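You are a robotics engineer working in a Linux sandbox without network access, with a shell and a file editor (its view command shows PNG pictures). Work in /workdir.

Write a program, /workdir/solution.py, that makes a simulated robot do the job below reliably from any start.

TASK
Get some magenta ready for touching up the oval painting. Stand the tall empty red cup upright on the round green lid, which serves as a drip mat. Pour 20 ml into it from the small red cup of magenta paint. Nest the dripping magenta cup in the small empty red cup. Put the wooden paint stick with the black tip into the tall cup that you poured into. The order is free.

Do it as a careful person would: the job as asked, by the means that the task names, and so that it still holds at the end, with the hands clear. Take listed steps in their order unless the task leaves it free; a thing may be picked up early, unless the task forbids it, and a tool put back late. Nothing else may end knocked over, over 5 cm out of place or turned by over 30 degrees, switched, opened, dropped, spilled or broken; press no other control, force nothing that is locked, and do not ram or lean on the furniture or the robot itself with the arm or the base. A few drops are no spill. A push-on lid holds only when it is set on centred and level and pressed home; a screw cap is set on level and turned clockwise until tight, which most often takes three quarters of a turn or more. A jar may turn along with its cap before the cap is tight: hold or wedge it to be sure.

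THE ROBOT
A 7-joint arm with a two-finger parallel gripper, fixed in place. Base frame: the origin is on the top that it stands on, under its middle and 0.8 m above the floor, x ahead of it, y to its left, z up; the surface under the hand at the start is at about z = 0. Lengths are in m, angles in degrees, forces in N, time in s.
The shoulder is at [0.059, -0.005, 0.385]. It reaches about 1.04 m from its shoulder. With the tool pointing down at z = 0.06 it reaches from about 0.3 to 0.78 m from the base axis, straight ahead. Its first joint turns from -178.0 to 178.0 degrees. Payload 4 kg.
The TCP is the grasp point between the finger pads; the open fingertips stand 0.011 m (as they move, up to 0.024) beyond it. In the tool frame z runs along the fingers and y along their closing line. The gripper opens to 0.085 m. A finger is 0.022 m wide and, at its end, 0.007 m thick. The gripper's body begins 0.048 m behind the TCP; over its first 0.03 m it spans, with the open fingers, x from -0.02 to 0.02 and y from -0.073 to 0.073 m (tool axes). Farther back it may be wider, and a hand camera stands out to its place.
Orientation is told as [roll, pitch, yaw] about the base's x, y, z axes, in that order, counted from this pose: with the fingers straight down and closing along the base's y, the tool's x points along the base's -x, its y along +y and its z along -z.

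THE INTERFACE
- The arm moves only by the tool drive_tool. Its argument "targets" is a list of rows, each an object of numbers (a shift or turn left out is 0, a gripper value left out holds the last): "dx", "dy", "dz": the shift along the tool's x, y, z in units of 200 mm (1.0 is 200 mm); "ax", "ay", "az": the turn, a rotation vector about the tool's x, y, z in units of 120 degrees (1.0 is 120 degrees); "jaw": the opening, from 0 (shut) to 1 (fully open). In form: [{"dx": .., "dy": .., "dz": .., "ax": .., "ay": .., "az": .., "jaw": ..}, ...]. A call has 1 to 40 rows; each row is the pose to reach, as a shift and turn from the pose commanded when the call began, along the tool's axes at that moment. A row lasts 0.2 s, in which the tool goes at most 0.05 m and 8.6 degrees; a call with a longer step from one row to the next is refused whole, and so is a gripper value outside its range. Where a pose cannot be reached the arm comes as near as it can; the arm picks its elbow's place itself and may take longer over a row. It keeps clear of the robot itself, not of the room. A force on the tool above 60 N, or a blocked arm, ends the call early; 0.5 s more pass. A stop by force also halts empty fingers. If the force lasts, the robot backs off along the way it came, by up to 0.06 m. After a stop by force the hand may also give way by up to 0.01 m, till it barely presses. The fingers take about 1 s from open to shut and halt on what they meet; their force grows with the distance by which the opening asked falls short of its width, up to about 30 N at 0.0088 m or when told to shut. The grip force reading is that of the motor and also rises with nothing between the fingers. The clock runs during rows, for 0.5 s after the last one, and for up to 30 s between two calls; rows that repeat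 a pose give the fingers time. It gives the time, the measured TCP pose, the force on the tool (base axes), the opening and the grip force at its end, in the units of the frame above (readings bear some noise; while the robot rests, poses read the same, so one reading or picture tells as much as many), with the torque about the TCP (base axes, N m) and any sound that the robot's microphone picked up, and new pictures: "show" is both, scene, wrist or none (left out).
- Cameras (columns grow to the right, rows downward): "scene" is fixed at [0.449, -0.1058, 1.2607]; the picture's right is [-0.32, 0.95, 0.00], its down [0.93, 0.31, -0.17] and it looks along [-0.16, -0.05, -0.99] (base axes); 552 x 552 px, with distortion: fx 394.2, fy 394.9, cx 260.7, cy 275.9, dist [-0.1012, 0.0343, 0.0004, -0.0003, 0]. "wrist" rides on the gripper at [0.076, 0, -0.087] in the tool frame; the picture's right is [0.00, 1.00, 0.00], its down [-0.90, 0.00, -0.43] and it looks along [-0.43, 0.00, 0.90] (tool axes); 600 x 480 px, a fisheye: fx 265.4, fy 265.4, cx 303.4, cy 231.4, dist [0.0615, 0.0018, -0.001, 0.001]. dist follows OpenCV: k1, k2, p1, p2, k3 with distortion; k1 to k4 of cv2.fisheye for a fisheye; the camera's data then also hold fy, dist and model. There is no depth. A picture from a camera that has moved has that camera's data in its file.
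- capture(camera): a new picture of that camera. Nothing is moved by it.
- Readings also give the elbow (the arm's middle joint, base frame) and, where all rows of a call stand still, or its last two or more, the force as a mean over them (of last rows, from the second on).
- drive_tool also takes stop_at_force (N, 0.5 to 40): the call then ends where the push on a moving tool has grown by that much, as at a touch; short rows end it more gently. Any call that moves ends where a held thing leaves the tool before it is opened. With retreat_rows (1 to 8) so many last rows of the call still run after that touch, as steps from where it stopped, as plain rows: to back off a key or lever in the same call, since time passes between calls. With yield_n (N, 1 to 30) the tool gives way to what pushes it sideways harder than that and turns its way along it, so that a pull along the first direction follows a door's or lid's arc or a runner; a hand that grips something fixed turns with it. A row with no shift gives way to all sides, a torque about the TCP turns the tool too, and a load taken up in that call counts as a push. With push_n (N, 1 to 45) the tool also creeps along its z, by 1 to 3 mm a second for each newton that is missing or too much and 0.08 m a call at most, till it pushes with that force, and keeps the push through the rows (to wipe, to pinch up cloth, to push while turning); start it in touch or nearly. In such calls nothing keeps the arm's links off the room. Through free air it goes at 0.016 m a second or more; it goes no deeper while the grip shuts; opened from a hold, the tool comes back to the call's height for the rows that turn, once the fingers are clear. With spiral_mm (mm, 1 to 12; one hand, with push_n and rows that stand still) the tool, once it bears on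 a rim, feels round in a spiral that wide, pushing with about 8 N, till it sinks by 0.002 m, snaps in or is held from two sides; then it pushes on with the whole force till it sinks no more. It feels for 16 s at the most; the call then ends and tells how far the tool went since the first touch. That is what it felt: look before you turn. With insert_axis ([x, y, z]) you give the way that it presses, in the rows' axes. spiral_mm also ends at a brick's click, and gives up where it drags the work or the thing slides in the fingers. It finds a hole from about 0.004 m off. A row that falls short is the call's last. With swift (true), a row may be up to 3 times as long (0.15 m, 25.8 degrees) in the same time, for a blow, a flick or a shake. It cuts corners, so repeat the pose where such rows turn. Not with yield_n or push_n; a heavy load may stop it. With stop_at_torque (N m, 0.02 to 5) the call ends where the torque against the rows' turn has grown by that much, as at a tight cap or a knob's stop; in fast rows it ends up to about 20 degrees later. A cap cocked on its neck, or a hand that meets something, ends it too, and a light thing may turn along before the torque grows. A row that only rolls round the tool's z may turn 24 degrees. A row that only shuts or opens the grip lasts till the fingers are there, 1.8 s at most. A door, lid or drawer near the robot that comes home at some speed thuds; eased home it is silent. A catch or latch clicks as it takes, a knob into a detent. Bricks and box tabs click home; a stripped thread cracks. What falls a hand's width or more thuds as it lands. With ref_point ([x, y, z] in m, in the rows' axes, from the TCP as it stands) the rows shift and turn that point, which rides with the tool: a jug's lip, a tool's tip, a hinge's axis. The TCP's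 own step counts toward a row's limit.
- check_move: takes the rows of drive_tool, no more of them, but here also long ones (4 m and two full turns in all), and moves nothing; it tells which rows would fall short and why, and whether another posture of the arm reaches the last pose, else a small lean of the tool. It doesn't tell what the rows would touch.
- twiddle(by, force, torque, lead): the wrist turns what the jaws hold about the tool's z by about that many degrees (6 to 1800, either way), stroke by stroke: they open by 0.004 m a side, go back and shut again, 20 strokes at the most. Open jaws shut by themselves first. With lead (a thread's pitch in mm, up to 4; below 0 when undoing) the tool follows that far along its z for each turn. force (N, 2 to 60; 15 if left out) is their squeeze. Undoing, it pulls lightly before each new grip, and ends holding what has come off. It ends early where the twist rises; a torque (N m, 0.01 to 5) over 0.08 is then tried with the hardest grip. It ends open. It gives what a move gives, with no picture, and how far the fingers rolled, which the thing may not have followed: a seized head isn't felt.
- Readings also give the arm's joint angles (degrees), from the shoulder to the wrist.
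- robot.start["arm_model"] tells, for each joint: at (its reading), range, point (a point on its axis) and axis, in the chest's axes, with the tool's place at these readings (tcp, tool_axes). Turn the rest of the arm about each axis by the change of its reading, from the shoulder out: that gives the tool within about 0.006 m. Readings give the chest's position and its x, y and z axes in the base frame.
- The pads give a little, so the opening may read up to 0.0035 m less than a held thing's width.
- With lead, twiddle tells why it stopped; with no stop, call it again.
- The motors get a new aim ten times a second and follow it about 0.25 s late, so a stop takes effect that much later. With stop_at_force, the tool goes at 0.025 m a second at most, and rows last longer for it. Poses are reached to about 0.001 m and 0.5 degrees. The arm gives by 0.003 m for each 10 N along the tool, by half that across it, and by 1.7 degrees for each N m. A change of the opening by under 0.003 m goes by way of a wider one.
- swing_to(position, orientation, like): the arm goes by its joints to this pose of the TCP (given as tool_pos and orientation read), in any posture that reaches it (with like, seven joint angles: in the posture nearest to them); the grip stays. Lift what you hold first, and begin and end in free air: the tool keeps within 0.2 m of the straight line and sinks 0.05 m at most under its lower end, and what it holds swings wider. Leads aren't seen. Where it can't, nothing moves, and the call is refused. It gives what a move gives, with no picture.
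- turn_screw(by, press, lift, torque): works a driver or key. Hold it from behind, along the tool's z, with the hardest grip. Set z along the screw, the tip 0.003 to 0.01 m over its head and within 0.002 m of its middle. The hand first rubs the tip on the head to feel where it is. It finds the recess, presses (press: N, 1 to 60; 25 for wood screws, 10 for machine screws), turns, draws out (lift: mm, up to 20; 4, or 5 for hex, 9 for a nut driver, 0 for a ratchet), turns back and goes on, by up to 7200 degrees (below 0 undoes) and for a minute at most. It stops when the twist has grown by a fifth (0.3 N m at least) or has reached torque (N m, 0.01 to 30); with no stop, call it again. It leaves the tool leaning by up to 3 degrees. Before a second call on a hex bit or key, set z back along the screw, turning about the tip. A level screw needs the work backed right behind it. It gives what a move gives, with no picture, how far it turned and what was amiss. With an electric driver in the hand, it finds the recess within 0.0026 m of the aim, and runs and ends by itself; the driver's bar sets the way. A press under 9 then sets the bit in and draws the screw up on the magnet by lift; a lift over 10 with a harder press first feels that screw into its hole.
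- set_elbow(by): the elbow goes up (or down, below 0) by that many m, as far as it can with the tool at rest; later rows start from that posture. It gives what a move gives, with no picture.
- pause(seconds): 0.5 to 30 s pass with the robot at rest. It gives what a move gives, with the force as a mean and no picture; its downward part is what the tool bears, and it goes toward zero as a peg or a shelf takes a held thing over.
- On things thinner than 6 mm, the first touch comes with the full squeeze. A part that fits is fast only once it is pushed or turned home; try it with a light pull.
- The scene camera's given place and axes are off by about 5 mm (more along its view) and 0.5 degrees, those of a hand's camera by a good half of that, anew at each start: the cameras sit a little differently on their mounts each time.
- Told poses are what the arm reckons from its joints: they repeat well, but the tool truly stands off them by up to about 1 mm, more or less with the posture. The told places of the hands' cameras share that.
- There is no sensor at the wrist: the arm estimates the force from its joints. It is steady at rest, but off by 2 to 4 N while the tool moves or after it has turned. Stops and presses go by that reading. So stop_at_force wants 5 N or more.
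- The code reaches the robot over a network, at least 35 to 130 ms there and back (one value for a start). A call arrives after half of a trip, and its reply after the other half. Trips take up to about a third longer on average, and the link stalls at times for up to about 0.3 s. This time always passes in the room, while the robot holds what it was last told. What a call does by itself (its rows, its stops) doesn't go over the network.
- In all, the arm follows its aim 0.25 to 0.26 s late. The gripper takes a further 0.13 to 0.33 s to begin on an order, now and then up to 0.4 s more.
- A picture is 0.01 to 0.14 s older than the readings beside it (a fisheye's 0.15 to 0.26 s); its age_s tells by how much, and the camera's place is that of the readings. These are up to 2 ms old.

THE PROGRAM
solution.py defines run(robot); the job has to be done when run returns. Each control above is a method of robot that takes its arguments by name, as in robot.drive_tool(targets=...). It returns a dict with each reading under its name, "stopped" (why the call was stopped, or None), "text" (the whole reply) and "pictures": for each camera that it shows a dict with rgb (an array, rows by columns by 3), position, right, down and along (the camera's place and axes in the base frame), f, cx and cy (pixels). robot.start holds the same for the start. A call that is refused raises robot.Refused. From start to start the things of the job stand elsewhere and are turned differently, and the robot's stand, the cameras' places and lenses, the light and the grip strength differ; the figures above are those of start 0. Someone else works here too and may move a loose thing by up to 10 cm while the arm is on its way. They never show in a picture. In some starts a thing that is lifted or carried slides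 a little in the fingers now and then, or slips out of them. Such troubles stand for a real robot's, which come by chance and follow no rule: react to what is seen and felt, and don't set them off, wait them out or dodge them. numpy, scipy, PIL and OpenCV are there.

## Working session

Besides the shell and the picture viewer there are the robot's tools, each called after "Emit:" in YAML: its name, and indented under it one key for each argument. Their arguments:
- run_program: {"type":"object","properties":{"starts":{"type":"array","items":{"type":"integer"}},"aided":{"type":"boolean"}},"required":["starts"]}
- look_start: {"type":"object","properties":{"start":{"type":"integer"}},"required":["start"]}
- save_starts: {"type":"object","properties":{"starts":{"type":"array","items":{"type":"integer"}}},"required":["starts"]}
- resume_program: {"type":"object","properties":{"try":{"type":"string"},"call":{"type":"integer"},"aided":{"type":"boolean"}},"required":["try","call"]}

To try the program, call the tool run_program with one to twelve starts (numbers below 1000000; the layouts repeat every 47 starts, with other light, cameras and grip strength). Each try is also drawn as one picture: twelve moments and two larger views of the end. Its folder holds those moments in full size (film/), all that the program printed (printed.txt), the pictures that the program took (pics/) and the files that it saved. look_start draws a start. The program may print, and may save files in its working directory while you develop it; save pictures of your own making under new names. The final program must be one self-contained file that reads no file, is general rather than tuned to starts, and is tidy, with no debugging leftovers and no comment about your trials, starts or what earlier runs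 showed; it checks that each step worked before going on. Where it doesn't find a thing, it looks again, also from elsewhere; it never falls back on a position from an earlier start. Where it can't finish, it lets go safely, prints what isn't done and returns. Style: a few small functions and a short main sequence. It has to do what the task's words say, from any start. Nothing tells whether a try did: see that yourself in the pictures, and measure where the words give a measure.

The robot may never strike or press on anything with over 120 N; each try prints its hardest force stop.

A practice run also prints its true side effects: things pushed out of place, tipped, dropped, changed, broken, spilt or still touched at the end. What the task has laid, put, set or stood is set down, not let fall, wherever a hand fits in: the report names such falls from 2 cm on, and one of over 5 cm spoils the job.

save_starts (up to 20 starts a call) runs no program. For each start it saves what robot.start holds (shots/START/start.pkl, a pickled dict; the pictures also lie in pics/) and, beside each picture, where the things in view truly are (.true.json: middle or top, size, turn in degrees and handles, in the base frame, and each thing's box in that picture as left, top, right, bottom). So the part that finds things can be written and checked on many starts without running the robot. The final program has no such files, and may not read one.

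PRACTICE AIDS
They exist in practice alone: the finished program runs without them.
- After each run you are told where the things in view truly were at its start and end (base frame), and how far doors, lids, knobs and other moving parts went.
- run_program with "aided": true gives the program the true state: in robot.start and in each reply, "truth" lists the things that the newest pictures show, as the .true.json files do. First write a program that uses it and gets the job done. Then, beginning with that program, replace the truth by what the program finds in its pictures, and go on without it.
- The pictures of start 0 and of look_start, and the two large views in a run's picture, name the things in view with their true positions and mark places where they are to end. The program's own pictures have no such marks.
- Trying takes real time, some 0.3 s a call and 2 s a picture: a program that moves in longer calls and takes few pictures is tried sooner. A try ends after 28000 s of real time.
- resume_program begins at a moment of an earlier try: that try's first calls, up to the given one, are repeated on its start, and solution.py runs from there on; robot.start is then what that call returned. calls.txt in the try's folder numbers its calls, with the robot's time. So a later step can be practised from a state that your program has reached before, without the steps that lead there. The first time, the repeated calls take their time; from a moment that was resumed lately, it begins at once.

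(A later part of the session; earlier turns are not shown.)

```bash
cd /workdir; cat src/h_job.py; cat dbg.py; cat lg.sh; cat dev.py; cat ed.py; cat build.sh
```

```text
# ---------------------------------------------------------------- the job

def clear_lid(bench):
    """Draws the lid out from under the painting far enough for the tall cup to stand on its middle."""
    for _ in range(3):
        bench.locate(LID)
        travel = way_from_painting(bench, LID, TALL.radius + 0.01)
        if norm(travel) < 0.006:
            return
        slide(bench, LID, 0.018 * travel[:2] / norm(travel), travel)
    raise Trouble("the lid stays under the painting")


def look_at_tall_cup(bench):
    """Finds the tall cup and the lid under it."""
    views = bench.inspect(place(bench.poses[TALL]), 2)
    if not bench.search_near(TALL, views):
        raise Trouble("the tall cup is not to be seen")
    for view in views:
        view.hide(apply(bench.poses[TALL], TALL.body))
    if not bench.confirm(LID, views) and not bench.search_near(LID, views):
        del bench.poses[LID]
    if not bench.stands_on(TALL, LID, LID.radius):
        bench.poses[TALL][2, 3] = 0


def stand_tall_cup(bench):
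    if bench.held is not TALL:
        if not bench.stands_on(TALL, LID, LID.radius):
            clear_lid(bench)
        bench.locate(TALL, 3)
        take(bench, TALL, cradle_grips(), [STAND])
    frame, _ = bring(bench, STAND)
    path = frame @ STAND.path @ bench.grip
    bench.arm.follow(path[:2], 0.4)
    bench.arm.follow(path[2:], 0.1, stop_at_force=8)
    release(bench, upright(frame @ STAND.path[-1]))
    look_at_tall_cup(bench)


def clear_spare(bench):
    """Sets the small empty cup just clear of the painting if it stands under it."""
    bench.locate(SPARE)
    travel = way_from_painting(bench, SPARE, SPARE.radius + 0.012)
    if norm(travel) > 0.006:
        way_out = grasp(bench, SPARE, rim_grips((-40, -30, -20, 10, 20, 30, 40, 50)), [])
        bench.arm.follow([*way_out[:2], shift(z=-0.004) @ way_out[1]], 0.1)
        release(bench, shift(*travel) @ bench.poses[SPARE])


def take_paint(bench, jobs):
    if bench.held is not PAINT:
        clear_spare(bench)
        bench.locate(PAINT)
        take(bench, PAINT, rim_grips((10, 20, 30, 40)), jobs)


def pour_paint(bench):
    take_paint(bench, [POUR, NEST])
    frame, view = bring(bench, POUR)
    for angle in (45, 52, 60):
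        tip(bench, frame, angle)
        frame, view = bring(bench, POUR)
        paint_volume(view, bench.poses[TALL])
    bench.poured = 20


def nest_cups(bench):
    take_paint(bench, [NEST])
    frame, _ = bring(bench, NEST)
    path = frame @ NEST.path @ bench.grip
    bench.arm.follow(path[:2], 0.3)
    touched = bench.arm.follow([shift(z=-0.008) @ path[2]], 0.06, stop_at_force=5)
    if not touched or place(bench.arm.pose)[2] > place(path[2])[2] + 0.009:
        raise Trouble("the magenta cup does not sink into the empty one")
    release(bench, upright(frame @ NEST.path[-1]))
    if not bench.confirm(PAINT, [bench.look()]):
        del bench.poses[PAINT]


def add_stick(bench):
    if bench.held is not STICK:
        inward = (SHOULDER - place(bench.locate(STICK))) * [1, 1, 0]
        try:
            take(bench, STICK, stick_grips(), [DIP])
        except Stuck:
            slide(bench, STICK, (-0.1, 0), 0.1 * inward / norm(inward))
            return
    frame, _ = bring(bench, DIP)
    path = frame @ DIP.path @ bench.grip
    bench.arm.follow(path[:1], 0.5)
    bench.arm.follow(path[1:], 0.2)
    release(bench, frame @ DIP.path[-1])
    look_at_tall_cup(bench)
    bench.stick_is_in = True


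def steps_left(bench):
    """The steps still to do, those with the held thing first."""
    steps = [(stand_tall_cup, TALL, bench.stands_on(TALL, LID, 0.012)),
             (pour_paint, PAINT, bench.poured > TARGET_ML - 1),
             (nest_cups, PAINT, bench.stands_on(PAINT, SPARE, 0.008)),
             (add_stick, STICK, bench.stick_is_in)]
    return [step for step, thing, done in sorted(steps, key=lambda step: step[1] is not bench.held) if not done]


def recover(bench, trouble):
    """Gets the hand clear, and empty unless the step can go on with what it holds."""
    arm = bench.arm
    try:
        if bench.held and isinstance(trouble, Lost):
            release(bench, bench.poses[bench.held])
        elif bench.held and isinstance(trouble, Stuck):
            put_back(bench)
        elif place(arm.pose)[2] < 0.15:
            arm.follow([shift(z=0.06) @ arm.pose if bench.held else backed(arm.pose)], 0.3)
        if not bench.held:
            arm.follow([within_reach(shift(z=max(0.3 - place(arm.pose)[2], 0.01)) @ arm.pose)], 0.7)
    except Trouble as further:
        print(f"While getting clear: {further}")
    if not bench.held:
        arm.set_gap(MAX_GAP)
        arm.unwind()


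def run(robot):
    bench = Bench(Arm(robot))
    bench.arm.unwind()
    bench.survey()
    tries = []
    while (steps := steps_left(bench)) and tries.count(steps[0]) < 3:
        tries.append(steps[0])
        try:
            steps[0](bench)
        except Trouble as trouble:
            print(f"{steps[0].__name__}: {trouble}")
            recover(bench, trouble)
    if steps:
        recover(bench, Stuck())
        print("Not done:", ", ".join(step.__name__ for step in steps))


# ======================= development wrapper (not part of the final program)
import pickle, time, traceback
np.set_printoptions(precision=3, suppress=True, linewidth=200)
NAMES = {TALL: 'mixing cup', SPARE: 'spare paint cup', PAINT: 'cup of magenta paint', LID: 'tub lid', STICK: 'paint stick', PAINTING: 'oval painting'}
LOG, SHOTS, TRUTH, STATE = [], [], {}, {}
def log(*a):
    LOG.append('%6.1f ' % STATE['t'] + ' '.join(str(x) for x in a))
class Spy:
    def __init__(s, robot): s.r = robot; s.start = robot.start; s.Refused = robot.Refused; s.n = 0; s.see(robot.start)
    def see(s, r):
        STATE['t'] = r.get('t') or STATE.get('t', 0)
        for t in r.get('truth') or []:
            o = TRUTH.get(t['name'])
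            b = STATE.get('bench')
            if o and t['name'] not in ('yoghurt pot','jar lid','wet coaster','stir stick') and norm(np.subtract(o['centre'], t['centre'])) > .004 and not (b and b.held and NAMES[b.held] == t['name']): log('MOVED', t['name'], o['centre'], '->', t['centre'], 'tilt', t.get('tilt'))
            TRUTH[t['name']] = t
        for l in r['text'].split('\n'):
            if 'heard' in l or ('out of reach' in l): log('TEXT', l[:150])
    def __getattr__(s, name):
        def call(**kw):
            r = getattr(s.r, name)(**kw); s.see(r)
            if name == 'check_move' and 'fall short' in r['text']: log('  check:', r['text'][:170].replace('\n', ' '))
            if r.get('stopped'): log('  stop:', r['stopped'][:70], r['tool_pos'])
            return r
        return call
def off(thing, pose):
    t = TRUTH.get(NAMES[thing])
    if pose is None or t is None: return '-'
    c = middle(thing, pose) if thing is STICK else place(pose @ shift(z=thing.height / 2))
    return np.round(1e3 * (c - t['centre']), 1)[:2 if thing is PAINTING else 3], t.get('tilt')
def wrapfn(owner, name, after):
    get = (lambda: owner[name]) if isinstance(owner, dict) else (lambda: getattr(owner, name))
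    f = get()
    def g(*a, **k):
        t = time.time()
        try: r = f(*a, **k)
        except Trouble as e:
            log(name, 'TROUBLE', e); raise
        after(r, *a, dt=time.time() - t, **k); return r
    g.__name__ = name
    owner.__setitem__(name, g) if isinstance(owner, dict) else setattr(owner, name, g)
def a_shoot(r, b, dt):
    STATE['bench'] = b
    SHOTS.append(dict(r[0], pose=r[1], gap=r[2], tag='', t=STATE['t'], truth=dict(TRUTH), held=b.held and b.held.name, grip=b.grip, mount=b.mount, poses={t.name: p.copy() for t, p in b.poses.items()}))
wrapfn(Bench, 'shoot', a_shoot)
wrapfn(globals(), 'search', lambda r, v, th, *a, dt: log('search', th.name, 'pic', len(SHOTS) - 1, '%.2f' % r[1], off(th, r[0])))
wrapfn(Bench, 'survey', lambda r, b, dt: log('mount', place(b.mount) * 1e3, turn_of(b.mount), 'real %.0fs' % dt))
def a_confirm(r, b, th, v, dt):
    log('confirm', th.name, 'pic', len(SHOTS) - 1, r, '%.2f' % agreement(v, th.outline, b.poses[th][None], b.poses.get(PAINTING))[0], off(th, b.poses[th]))
wrapfn(Bench, 'confirm', a_confirm)
def a_approach(r, b, ranking, dt):
    k = [m is r for _, m in ranking].index(True); p = r.way_in[-1]
    log('approach #%d/%d cost %.2f' % (k, len(ranking), ranking[k][0]), 'swivel %.0f tilt %.0f' % (swivel(p), np.degrees(np.arctan2(p[2, 0], -p[2, 2]))), 'q', np.round(b.arm.reply['joint angles']).astype(int), 'spin' if r.grip is not None and r.grip[1, 1] > .5 else '')
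wrapfn(Bench, 'approach', a_approach)
def a_hold(r, b, v, dt):
    d = b.debug
    log('hold', b.held.name, 'pic', len(SHOTS) - 1, 'gap', b.arm.gap, 'score %.2f -> %.2f' % d[:2], np.round(place(d[2]) * 1e3, 1), np.round(turn_of(d[2]), 1), 'err', off(b.held, b.arm.pose @ inv(b.grip)), '' if r else 'SLID')
G = globals()
wrapfn(G, 'check_hold', a_hold)
wrapfn(G, 'grasp', lambda r, b, th, *a, dt: log('took', th.name, b.arm.gap, b.arm.reply['gripper_force'], 'real %.0fs' % dt))
wrapfn(G, 'release', lambda r, b, p, dt: log('released'))
wrapfn(G, 'paint_volume', lambda r, *a, dt: log('volume pic', len(SHOTS) - 1, r))
_pause = Arm.pause
def pause(a, seconds):
    _pause(a, seconds)
    if seconds > 5:
        r = a.robot.capture(camera='wrist'); log('tipped', TRUTH['cup of magenta paint']['tilt'])
Arm.pause = pause
_run = run
def run(robot):
    t = time.time()
    try: _run(Spy(robot))
    except Exception: print(traceback.format_exc()[-900:]); log(traceback.format_exc())
    finally:
        log('real %.0fs' % (time.time() - t))
        open('log.txt', 'w').write('\n'.join(LOG) + '\n')
        pickle.dump((SHOTS, TRUTH), open('pics.pkl', 'wb'))
#!/bin/sh
# lg.sh run start [n]
grep -v -E 'MOVED (yoghurt|jar lid|wet coaster|stir stick)' /workdir/runs/$1_start$2/log.txt | sed 's/array//g; s/  */ /g' | cut -c1-170 | head -${3:-60}
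import pickle,glob,time,sys,os
src=''.join(open(f).read() for f in sorted(glob.glob('/workdir/src/*.py')))
exec(compile(src,'src','exec'))
np.set_printoptions(precision=3,suppress=True,linewidth=200)
def load(f,mount=None):
    if mount is None: mount=mount_error(load(f,np.eye(4))[0][:15])
    pics,T=pickle.load(open(f,'rb'));paper=PAPER_RGB;V=[]
    for p in pics:
        v=View(p,p['pose'],p['gap'],paper,mount);paper=v.paper;v.tag=p['tag'];v.hand=p['pose'];V.append(v)
    return V,T
def paint(v):
    im=np.zeros(v.classes.shape+(3,),np.uint8);im[v.classes&SEEN>0]=(0,0,160)
    for b,c in((TABLE,(150,110,60)),(WOOD,(255,220,120)),(RED,(255,0,0)),(MAGENTA,(255,0,255)),(GREEN,(0,200,0)),(BLACK,(40,40,40)),(PALE,(220,220,220))): im[v.classes&b>0]=c
    return cv2.resize(im,v.rgb.shape[1::-1],interpolation=cv2.INTER_AREA)
def tile(ims,cols,f='/workdir/v/m.jpg',s=1):
    ims=[np.clip(i,0,255).astype(np.uint8) for i in ims];ims+=[ims[0]*0]*(-len(ims)%cols)
    M=np.vstack([np.hstack(ims[k:k+cols]) for k in range(0,len(ims),cols)])
    cv2.imwrite(f,cv2.resize(M,None,fx=s,fy=s,interpolation=cv2.INTER_AREA if s<1 else cv2.INTER_CUBIC)[...,::-1],[1,92])
NAMES = {TALL: 'mixing cup', SPARE: 'spare paint cup', PAINT: 'cup of magenta paint', LID: 'tub lid', STICK: 'paint stick', PAINTING: 'oval painting'}
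_c={}
def shots(run,s):
    k=(run,s)
    if k not in _c: _c[k]=pickle.load(open(f'/workdir/runs/{run:03d}_start{s}/pics.pkl','rb'))[0]
    return _c[k]
def view(run,s,i):
    S=shots(run,s);p=S[i];v=View(p,p['pose'],p['gap'],PAPER_RGB,S[-1]['mount']);v.p=p;v.hand=p['pose'];return v
def tpose(v,th):
    t=v.p['truth'][NAMES[th]]
    if th is STICK: return shift(*t['centre'][:2])@yaw(t['yaw']+90)@shift(-(STICK_TIP+STICK_END)/2)
    return shift(*t['centre'][:2],0 if th is PAINTING else round(t['centre'][2]-th.height/2,3))@yaw(t['yaw'])
def crop(v,pt,r=60,z=3,cl=True):
    u,w=np.clip(v.pixels(np.array(pt)).astype(int),r,[600-r,480-r]);a=v.rgb[w-r:w+r,u-r:u+r]
    o=[cv2.resize(a,None,fx=z,fy=z,interpolation=cv2.INTER_CUBIC)]
    if cl: o.append(cv2.resize(paint(v)[w-r:w+r,u-r:u+r],None,fx=z,fy=z,interpolation=cv2.INTER_NEAREST))
    return o
def sub(f,a,b):
    f='/workdir/src/'+[x for x in __import__('os').listdir('/workdir/src') if x.startswith(f)][0]
    s=open(f).read(); assert s.count(a)==1,(f,a,s.count(a)); open(f,'w').write(s.replace(a,b))
def between(f,a,b,new):
    f='/workdir/src/'+[x for x in __import__('os').listdir('/workdir/src') if x.startswith(f)][0]
    s=open(f).read(); i=s.index(a); j=s.index(b,i+1) if b else len(s); open(f,'w').write(s[:i]+new+s[j:])
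#!/bin/sh
# build.sh [extra files]: solution.py = src/*.py + extras
cd /workdir && cat src/*.py "$@" > solution.py && python3 -c "import solution"
```

```bash
cd /workdir; for s in 35 3 8; do echo "=== $s"; ./lg.sh 040 $s 90; done
```

```text
=== 35
 37.4 search painting pic 9 0.73 (([1.5, 1. ]), 0)
 37.4 search tall cup pic 9 0.61 (([ 0.3, 2.7, -0.5]), 0)
 37.4 search magenta cup pic 9 0.72 (([-1.5, 1.5, 0. ]), 0)
 37.4 search small empty cup pic 9 0.88 (([0.6, 1.1, 0. ]), 0)
 37.4 search green lid pic 9 0.78 (([1.2, 1.1, 0. ]), 0)
 37.4 search paint stick pic 9 0.64 (([ 3.2, 1.5, -1. ]), 0)
 37.4 mount [2.216 1.076 2.153] [ 0.068 -0.128 0.044] real 81s
 60.6 search green lid pic 11 0.79 (([0.2, 2.6, 0. ]), 0)
 69.4 approach #0/74 cost 0.01 swivel -61 tilt -15 q [-86 39 9 131 -46 26 -13] 
 69.4 confirm green lid pic 12 True 0.94 (([-0.2, 0.8, 0. ]), 0)
 75.8 stop: stopped in row 9: the force on the tool changed by as much as was aske [0.132, -0.2747, 0.036]
 78.4 MOVED tub lid [0.144, -0.269, 0.005] -> [0.126, -0.278, 0.005] tilt 0
 92.0 search green lid pic 14 0.79 (([0.3, 2.3, 0. ]), 0)
 102.3 search tall cup pic 17 0.96 (([ 0.7, 2.5, -0.5]), 0)
 111.2 approach #0/13 cost 0.56 swivel -36 tilt 50 q [-31 83 54 58 -37 16 -31] 
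 111.2 confirm tall cup pic 18 True 0.73 (([-0.4, 3.1, -0.5]), 0)
 118.7 took tall cup 0.0645 0.0 real 27s
 121.2 hold tall cup pic 19 gap 0.0645 score 0.51 -> 0.62 [ 1.6 -0.7 -8. ] [-0. -0. 0.] err (([ 0.4, 2.9, 14.1]), 0) 
 135.1 approach #0/48 cost 0.46 swivel 118 tilt 50 q [-138 49 -20 100 -36 60 138] 
 135.1 hold tall cup pic 20 gap 0.0645 score 0.71 -> 0.89 [ 1.5 -0.9 -7.6] [ 0. -0. -0.] err (([-0.7, 1.3, 14.3]), 2) 
 135.1 confirm green lid pic 20 True 0.93 (([-0.1, -0.5, 0. ]), 0)
 147.6 released
 156.1 search tall cup pic 22 0.87 (([ 0.5, 1.6, -0.5]), 0)
 156.1 confirm green lid pic 22 True 0.78 (([0.1, 0.5, 0. ]), 0)
 161.8 search small empty cup pic 24 0.98 (([0.5, 1.7, 0. ]), 0)
 168.7 search magenta cup pic 26 0.73 (([-1.3, 1.2, 0. ]), 0)
 178.2 approach #0/126 cost 0.05 swivel 55 tilt 20 q [-85 52 -42 112 51 20 11] 
 178.2 confirm magenta cup pic 27 True 0.66 (([-0.8, 0.8, 0. ]), 0)
 186.4 took magenta cup 0.0444 16.2 real 32s
 189.0 hold magenta cup pic 28 gap 0.0444 score 0.94 -> 0.95 [ 1.8 -1.3 3.2] [-0. 0. 0.] err (([-1.5, 0.9, -0.1]), 0) 
 197.1 approach #0/66 cost 0.05 swivel 46 tilt -46 q [-148 49 -76 118 37 49 56] 
 197.1 hold magenta cup pic 29 gap 0.0441 score 0.84 -> 0.85 [ 2.6 -0.7 4.7] [ 0. -0. -0.] err (([-0.3, 0.6, 0.3]), 0) 
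 197.1 confirm tall cup pic 29 True 0.95 (([ 0.4, -0.5, -0.5]), 0)
 214.8 tipped 45
 227.3 approach #0/66 cost 0.05 swivel 46 tilt -46 q [-148 49 -76 118 37 49 56] 
 227.3 hold magenta cup pic 30 gap 0.0441 score 0.86 -> 0.87 [ 2.9 -0.7 4.2] [-0. -0. 0.] err (([-1.1, 0.1, 0.4]), 0) 
 227.3 confirm tall cup pic 30 True 0.90 (([-0.3, -0.7, -0.5]), 0)
 227.3 volume pic 30 0.0
 245.5 tipped 52
 258.6 approach #0/66 cost 0.05 swivel 46 tilt -46 q [-148 48 -74 118 36 48 57] 
 258.6 hold magenta cup pic 31 gap 0.0432 score 0.81 -> 0.81 [ 1.1 -0.5 2.4] [ 0. 0. -0.] err (([-0.4, -1.1, 0.3]), 4) 
 258.6 confirm tall cup pic 31 True 0.90 (([ 0.2, -0.7, -0.5]), 0)
 258.6 volume pic 31 24.186076054058933
 277.8 tipped 58
 291.6 approach #0/67 cost 0.05 swivel 46 tilt -46 q [-148 48 -74 118 36 48 57] 
 291.6 hold magenta cup pic 32 gap 0.0432 score 0.83 -> 0.83 [ 1.1 -0.6 3. ] [-0. 0. 0.] err (([ 0.2, -1.8, 0.4]), 4) 
 291.6 confirm tall cup pic 32 True 0.93 (([ 0.3, -0.3, -0.5]), 0)
 291.6 volume pic 32 28.74257989560961
 303.0 approach #0/69 cost 0.00 swivel -67 tilt 20 q [-39 38 37 121 -8 20 -64] 
 303.0 hold magenta cup pic 33 gap 0.0432 score 0.94 -> 0.95 [-0.4 0.1 2.2] [-0. 0. 0.] err (([-1.4, 1.8, 0.7]), 4) 
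 303.0 confirm small empty cup pic 33 True 0.98 (([1.2, 0.7, 0. ]), 0)
 310.2 stop: stopped in row 17: the force on the tool changed by as much as was ask [0.073, -0.3793, 0.0786]
 315.5 released
 315.5 confirm magenta cup pic 34 True 0.68 (([ 0.4, 0.9, -4. ]), 0)
 321.5 search paint stick pic 36 0.79 (([ 1.5, 1.1, -1. ]), 0)
 333.4 approach #0/6 cost 0.69 swivel -157 tilt 15 q [ -82 83 58 26 -50 96 -146] 
 333.4 confirm paint stick pic 37 True 0.96 (([ 1.4, -0.9, -1. ]), 0)
 340.2 stop: stopped in row 10: the force on the tool changed by as much as was ask [0.0025, -0.629, 0.0252]
 343.6 took paint stick 0.018 16.8 real 26s
 346.2 hold paint stick pic 38 gap 0.018 score 0.66 -> 0.77 [ 7.5 -0.4 -0. ] [0. 4.8 0.1] err (([ 0.8, -1.1, -0.8]), 1) 
 346.2 check: would fall short: row 15, 16, 17, 18, 19, 20, 21, 22, 23, 24, 25, 26, 27, 28, 29 (row 15: joint 6, 7 at its end (1 is at the shoulder); short by 0.004 m and
 346.2 check: would fall short: row 15, 16, 17, 18, 19, 20, 21, 22, 23, 24, 25, 26, 27, 28, 29 (row 15: joint 6, 7 at its end (1 is at the shoulder); short by 0.004 m and
 356.3 approach #2/69 cost 0.03 swivel -36 tilt -51 q [ 5 31 68 121 -5 42 -78] 
 356.3 hold paint stick pic 39 gap 0.018 score 0.47 -> 0.42 [-1.2 1. 0. ] [ 0. 0.8 -0.7] err (([1.2, 2.7, 5.2]), 3) 
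 356.3 confirm tall cup pic 39 True 0.96 (([ 1.6, -0.1, -0.5]), 0)
 374.3 released
 382.8 search tall cup pic 41 0.54 (([-0.2, 1.6, -0.5]), 0)
 382.8 confirm green lid pic 41 True 0.79 (([0.4, 1.1, 0. ]), 0)
 382.8 real 997s
=== 3
 42.8 search painting pic 9 0.71 (([3.3, 1.4]), 0)
 42.8 search tall cup pic 9 0.85 (([-1.3, 0.3, -0.5]), 0)
 42.8 search magenta cup pic 9 0.73 (([-0.3, 1.6, 0. ]), 0)
 42.8 search small empty cup pic 9 0.93 (([-0.8, 1.1, 0. ]), 0)
 42.8 search green lid pic 9 0.70 (([0.5, 0.8, 0. ]), 0)
 42.8 search paint stick pic 9 0.66 (([ 0.4, 1.3, -1. ]), 0)
 42.8 mount [-0.868 3.521 1.893] [ 0.102 0.132 -0.382] real 93s
 70.9 search green lid pic 11 0.82 (([0.1, 2. , 0. ]), 0)
 81.3 search tall cup pic 14 0.96 (([-1. , 1.8, -0.5]), 0)
 89.0 MOVED mixing cup [0.826, -0.184, 0.043] -> [0.82, -0.236, 0.043] tilt 0
 89.0 approach #0/52 cost 0.01 swivel 19 tilt 42 q [-33 62 -21 88 2 -7 27] 
 89.0 confirm tall cup pic 15 False 0.18 (([ 5. , 53.8, -0.5]), 0)
 89.0 grasp TROUBLE the tall cup is no longer where it was
 105.6 search green lid pic 17 0.80 (([0.3, 2.1, 0. ]), 0)
 116.3 search tall cup pic 20 0.95 (([-1. , 1.3, -0.5]), 0)
 124.3 approach #0/47 cost 0.01 swivel -56 tilt 42 q [ 22 78 55 65 -26 32 -53] 
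 124.3 confirm tall cup pic 21 True 0.84 (([-1.9, 2.8, -0.5]), 0)
 131.4 took tall cup 0.0644 0.0 real 28s
 134.0 hold tall cup pic 22 gap 0.0644 score 0.79 -> 0.80 [ 2.6 1.1 -0.5] [-0. 0. 0.] err (([-2.3, 2.9, 8.8]), 0) 
 142.4 approach #0/62 cost 0.01 swivel -79 tilt 42 q [ 17 67 64 111 -33 25 -59] 
 142.4 hold tall cup pic 23 gap 0.0644 score 0.79 -> 0.79 [ 1.5 0.8 -0. ] [-0. -0. -0.] err (([0.3, 3.1, 7.8]), 1) 
 142.4 confirm green lid pic 23 True 0.94 (([4.9, 1.7, 0. ]), 0)
 154.1 released
 160.4 search tall cup pic 25 0.67 (([-0.1, 1. , -0.5]), 0)
 160.4 confirm green lid pic 25 True 0.82 (([1.6, 0.4, 0. ]), 0)
 167.2 search small empty cup pic 27 0.97 (([-0.5, 1.8, 0. ]), 0)
 174.6 search magenta cup pic 29 0.83 (([-0.7, 0.9, 0. ]), 0)
 184.7 approach #0/126 cost 0.00 swivel -2 tilt 20 q [ 3 41 1 119 -72 0 70] 
 184.7 confirm magenta cup pic 30 True 0.71 (([-0.3, 2.2, 0. ]), 0)
 192.4 took magenta cup 0.044 9.5 real 30s
 194.9 hold magenta cup pic 31 gap 0.044 score 0.96 -> 0.96 [ 2.3 -0.3 4. ] [-0. 0. 0.] err (([-1.5, 0.2, -0.1]), 0) 
 205.1 approach #0/72 cost 0.00 swivel -26 tilt -46 q [ 0 43 62 134 -71 23 17] 
 205.1 hold magenta cup pic 32 gap 0.044 score 0.92 -> 0.92 [ 1. -1. 2.9] [ 0. 0. -0.] err (([ 1.1, 1.1, -0.4]), 0) 
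 205.1 confirm tall cup pic 32 True 0.76 (([ 1. , 1.3, -0.5]), 0)
 222.0 tipped 45
 234.1 approach #0/72 cost 0.00 swivel -26 tilt -46 q [ 0 42 61 134 -71 22 16] 
 234.1 hold magenta cup pic 33 gap 0.044 score 0.94 -> 0.90 [ 1. -0.5 2.2] [ 0. 0. -0.] err (([ 0.6, 0.8, -0.5]), 0) 
 234.1 confirm tall cup pic 33 True 0.76 (([ 0.4, 1.7, -0.5]), 0)
 234.1 volume pic 33 24.596115543453358
 251.4 tipped 52
 264.3 approach #0/72 cost 0.00 swivel -26 tilt -46 q [ -1 42 60 134 -70 21 16] 
 264.3 hold magenta cup pic 34 gap 0.044 score 0.94 -> 0.94 [ 1.4 -0.5 1.9] [-0. -0. 0.] err (([ 1. , 1.8, -0.3]), 0) 
 264.3 confirm tall cup pic 34 True 0.76 (([ 1.3, 2. , -0.5]), 0)
 264.3 volume pic 34 28.74257989560961
 282.5 tipped 60
 295.6 approach #0/72 cost 0.00 swivel -26 tilt -46 q [ -1 41 59 134 -69 21 14] 
 295.6 hold magenta cup pic 35 gap 0.044 score 0.96 -> 0.96 [ 1. -0.2 0.5] [0. 0. 0.] err (([ 0.2, 2.8, -0.2]), 4) 
 295.6 confirm tall cup pic 35 True 0.76 (([ 0.9, 2.5, -0.5]), 0)
 295.6 volume pic 35 31.270895639894466
 304.6 approach #0/72 cost 0.00 swivel 52 tilt 20 q [-44 40 24 108 -58 40 109] 
 304.6 hold magenta cup pic 36 gap 0.044 score 0.96 -> 0.96 [2.1 0.1 3.8] [ 0. -0. 0.] err (([-2.3, -1.1, 0. ]), 4) 
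 304.6 confirm small empty cup pic 36 True 0.98 (([-1.5, 0.2, 0. ]), 0)
 311.1 stop: stopped in row 13: the force on the tool changed by as much as was ask [0.4557, -0.3848, 0.0871]
 315.8 approach #0/72 cost 0.00 swivel 53 tilt 20 q [-45 40 23 107 -57 39 108] 
 315.8 hold magenta cup pic 37 gap 0.044 score 0.94 -> 0.93 [1.8 0.5 2.4] [-0. 0. -0.] err (([-3.3, -1.4, -0.7]), 6) 
 315.8 confirm small empty cup pic 37 True 0.98 (([-1.1, 0.2, 0. ]), 0)
 321.7 stop: stopped in row 10: the force on the tool changed by as much as was ask [0.4602, -0.3831, 0.0952]
 326.6 approach #0/72 cost 0.00 swivel 52 tilt 20 q [-45 40 22 107 -57 39 107] 
 326.6 hold magenta cup pic 38 gap 0.044 score 0.96 -> 0.96 [2. 0.2 2.2] [-0. -0. 0.] err (([-3.6, -1. , 0. ]), 7) 
 326.6 confirm small empty cup pic 38 True 0.98 (([-1.5, -0.2, 0. ]), 0)
 332.7 MOVED spare paint cup [0.462, -0.382, 0.024] -> [0.469, -0.38, 0.024] tilt 0
 332.7 stop: stopped in row 11: the force on the tool changed by as much as was ask [0.4608, -0.3827, 0.0936]
 346.6 stop: stopped in row 21: the force on the tool changed by as much as was ask [0.573, 0.0185, 0.0512]
 351.8 released
 360.0 real 1011s
=== 8
 43.0 search painting pic 9 0.78 (([1.3, 0.2]), 0)
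 43.0 search tall cup pic 9 0.90 (([ 1.2, -1.7, -0.5]), 0)
 43.0 search magenta cup pic 9 0.82 (([ 0.3, -0.9, 0. ]), 0)
 43.0 search small empty cup pic 9 0.93 (([ 1.2, -0.9, 0. ]), 0)
 43.0 search green lid pic 9 0.74 (([ 1.5, -1.4, 0. ]), 0)
 43.0 search paint stick pic 9 0.76 (([ 1.9, -2.7, -1. ]), 0)
 43.0 mount [ 0.196 -0.406 -1.28 ] [-0.078 0.21 -0.051] real 96s
 67.0 search green lid pic 11 0.84 (([-0.3, -0.4, 0. ]), 0)
 78.1 search tall cup pic 14 0.98 (([ 0.4, -1.7, -0.5]), 0)
 85.9 approach #0/40 cost 0.05 swivel 20 tilt 42 q [-32 67 -20 73 -22 4 52] 
 85.9 confirm tall cup pic 15 True 0.96 (([-0.8, -1.5, -0.5]), 0)
 93.2 took tall cup 0.0644 0.0 real 26s
 95.7 hold tall cup pic 16 gap 0.0644 score 0.98 -> 0.98 [ 1. -2. -1.6] [ 0. -0. 0.] err (([-1.6, 0. , 10.6]), 1) 
 107.5 approach #0/63 cost 0.05 swivel -98 tilt 42 q [ 26 74 86 104 -42 54 -56] 
 107.5 hold tall cup pic 17 gap 0.0644 score 0.91 -> 0.91 [ 1.4 -0.2 -1.9] [ 0. -0. 0.] err (([ 0.2, 1.5, 10.1]), 1) 
 107.5 confirm green lid pic 17 True 0.90 (([ 5.4, -1.6, 0. ]), 0)
 120.2 released
 127.3 search tall cup pic 19 0.84 (([-0.9, 0. , -0.5]), 0)
 127.3 confirm green lid pic 19 True 0.85 (([ 0.9, -1.6, 0. ]), 0)
 134.1 search small empty cup pic 21 0.97 (([ 0.7, -0.5, 0. ]), 0)
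 140.9 search magenta cup pic 23 0.79 (([ 0.1, -0.8, 0. ]), 0)
 152.5 approach #0/119 cost 0.06 swivel -17 tilt 20 q [ 170 -41 174 123 107 9 -120] 
 152.5 confirm magenta cup pic 24 True 0.84 (([-0.4, -1.1, 0. ]), 0)
 160.9 took magenta cup 0.0436 13.5 real 35s
 163.4 hold magenta cup pic 25 gap 0.0436 score 0.83 -> 0.86 [ 1.6 -2.3 3.7] [ 0. -0. -0.] err (([0. , 0.3, 0.3]), 0) 
 173.7 approach #0/68 cost 0.01 swivel -37 tilt -46 q [ 117 -35 152 125 65 40 -138] 
 173.7 hold magenta cup pic 26 gap 0.0432 score 0.85 -> 0.85 [0.8 0.1 1.5] [-0. -0. -0.] err (([-1. , 1.1, 0.5]), 5) 
 173.7 confirm tall cup pic 26 True 0.95 (([-0.4, 0. , -0.5]), 0)
 182.3 MOVED mixing cup [0.224, -0.304, 0.053] -> [0.224, -0.301, 0.058] tilt 17
 190.8 MOVED mixing cup [0.224, -0.301, 0.058] -> [0.213, -0.318, 0.053] tilt 0
 190.8 tipped 41
 203.3 approach #0/70 cost 0.01 swivel -37 tilt -46 q [ 116 -36 150 124 65 41 -138] 
 203.3 hold magenta cup pic 27 gap 0.0432 score 0.72 -> 0.82 [-6. -0.2 -4.9] [-0. 0. 0.] err (([-3.2, -1. , 1.2]), 11) 
 203.3 confirm tall cup pic 27 False 0.25 (([10.6, 14. , -0.5]), 0)
 203.3 search tall cup pic 27 0.86 (([ 0.9, -0.6, -0.5]), 0)
 207.3 approach #0/68 cost 0.00 swivel -36 tilt -46 q [ 114 -36 152 124 66 40 -136] 
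 207.3 hold magenta cup pic 28 gap 0.0432 score 0.84 -> 0.88 [-6.4 0.2 -5.1] [-0. 0. 0.] err (([-2.6, -0.6, 1.6]), 11) 
 207.3 confirm tall cup pic 28 True 0.95 (([ 0.9, -0.1, -0.5]), 0)
 207.3 volume pic 28 0.0
 225.0 tipped 42
 237.8 approach #0/68 cost 0.00 swivel -36 tilt -46 q [ 114 -36 151 124 66 40 -136] 
 237.8 hold magenta cup pic 29 gap 0.0432 score 0.77 -> 0.90 [-6.7 0.2 -5.7] [-0. 0. 0.] err (([-2.7, -1.2, 1.6]), 11) 
 237.8 confirm tall cup pic 29 True 0.93 (([ 0.1, 0.3, -0.5]), 0)
 237.8 volume pic 29 0.0
 247.7 MOVED mixing cup [0.213, -0.318, 0.053] -> [0.206, -0.328, 0.053] tilt 0
 256.3 tipped 51
 276.3 approach #0/70 cost 0.00 swivel 35 tilt -46 q [ 44 -59 107 126 67 40 13] 
 276.3 hold magenta cup pic 30 gap 0.0432 score 0.35 -> 0.43 [ -7.5 -1.6 -12.7] [ 0. 0. -0.] err (([ 0.9, -2.7, 2.1]), 11) 
 276.3 confirm tall cup pic 30 False 0.18 (([ 6.1, 8.3, -0.5]), 0)
 276.3 search tall cup pic 30 0.65 (([ 0.2, -1.9, -0.5]), 0)
 287.2 approach #0/70 cost 0.00 swivel -35 tilt -46 q [ 113 -36 152 124 66 39 -134] 
 287.2 hold magenta cup pic 31 gap 0.0432 score 0.52 -> 0.87 [-11.6 0.3 -8.4] [-0. 0. -0.] err (([ 2.1, 7.3, -8. ]), 14) SLID
 287.2 confirm tall cup pic 31 True 0.81 (([ 1.3, -0.3, -0.5]), 0)
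 291.2 approach #0/70 cost 0.00 swivel -34 tilt -46 q [ 112 -35 151 124 64 40 -132] 
 291.2 hold magenta cup pic 32 gap 0.0432 score 0.93 -> 0.91 [0.1 0.2 0.3] [-0. 0. 0.] err (([ 2.2, 7.7, -7.9]), 14) 
 291.2 confirm tall cup pic 32 True 0.82 (([ 1.1, 0. , -0.5]), 0)
 291.2 volume pic 32 30.847392963253874
 296.9 approach #0/66 cost 0.00 swivel -70 tilt 20 q [ 138 -38 142 123 68 46 -138] 
 296.9 hold magenta cup pic 33 gap 0.0432 score 0.83 -> 0.81 [-0.2 -0.1 -1.8] [-0. 0. 0.] err (([-2.4, 7.8, -7.8]), 15) 
 296.9 confirm small empty cup pic 33 True 0.98 (([ 1.3, -0.4, 0. ]), 0)
 303.6 stop: stopped in row 12: the force on the tool changed by as much as was ask [0.3519, -0.2157, 0.0972]
 308.8 approach #0/66 cost 0.00 swivel -70 tilt 20 q [ 137 -39 139 122 69 48 -138] 
 308.8 hold magenta cup pic 34 gap 0.0432 score 0.73 -> 0.72 [-3.6 0. -4.8] [ 0. -0. -0.] err (([-2.3, 5.7, -8.7]), 16) 
 308.8 confirm small empty cup pic 34 True 0.97 (([ 0.1, -0.2, 0. ]), 0)
 315.5 stop: stopped in row 12: the force on the tool changed by as much as was ask [0.3522, -0.2155, 0.0971]
 320.7 approach #0/66 cost 0.00 swivel -70 tilt 20 q [ 137 -39 140 122 68 48 -138] 
 320.7 hold magenta cup pic 35 gap 0.0432 score 0.76 -> 0.75 [-3.5 -0.1 -5.2] [ 0. -0. -0.] err (([-2.1, 6.7, -8.3]), 16) 
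 320.7 confirm small empty cup pic 35 True 0.98 (([ 0.2, -0.5, 0. ]), 0)
 327.6 stop: stopped in row 13: the force on the tool changed by as much as was ask [0.3518, -0.2156, 0.0975]
 338.1 stop: stopped in row 9: the held thing left the tool; the commanded pose is [0.5476, -0.0559, 0.0994]
 338.1 real 1112s
```

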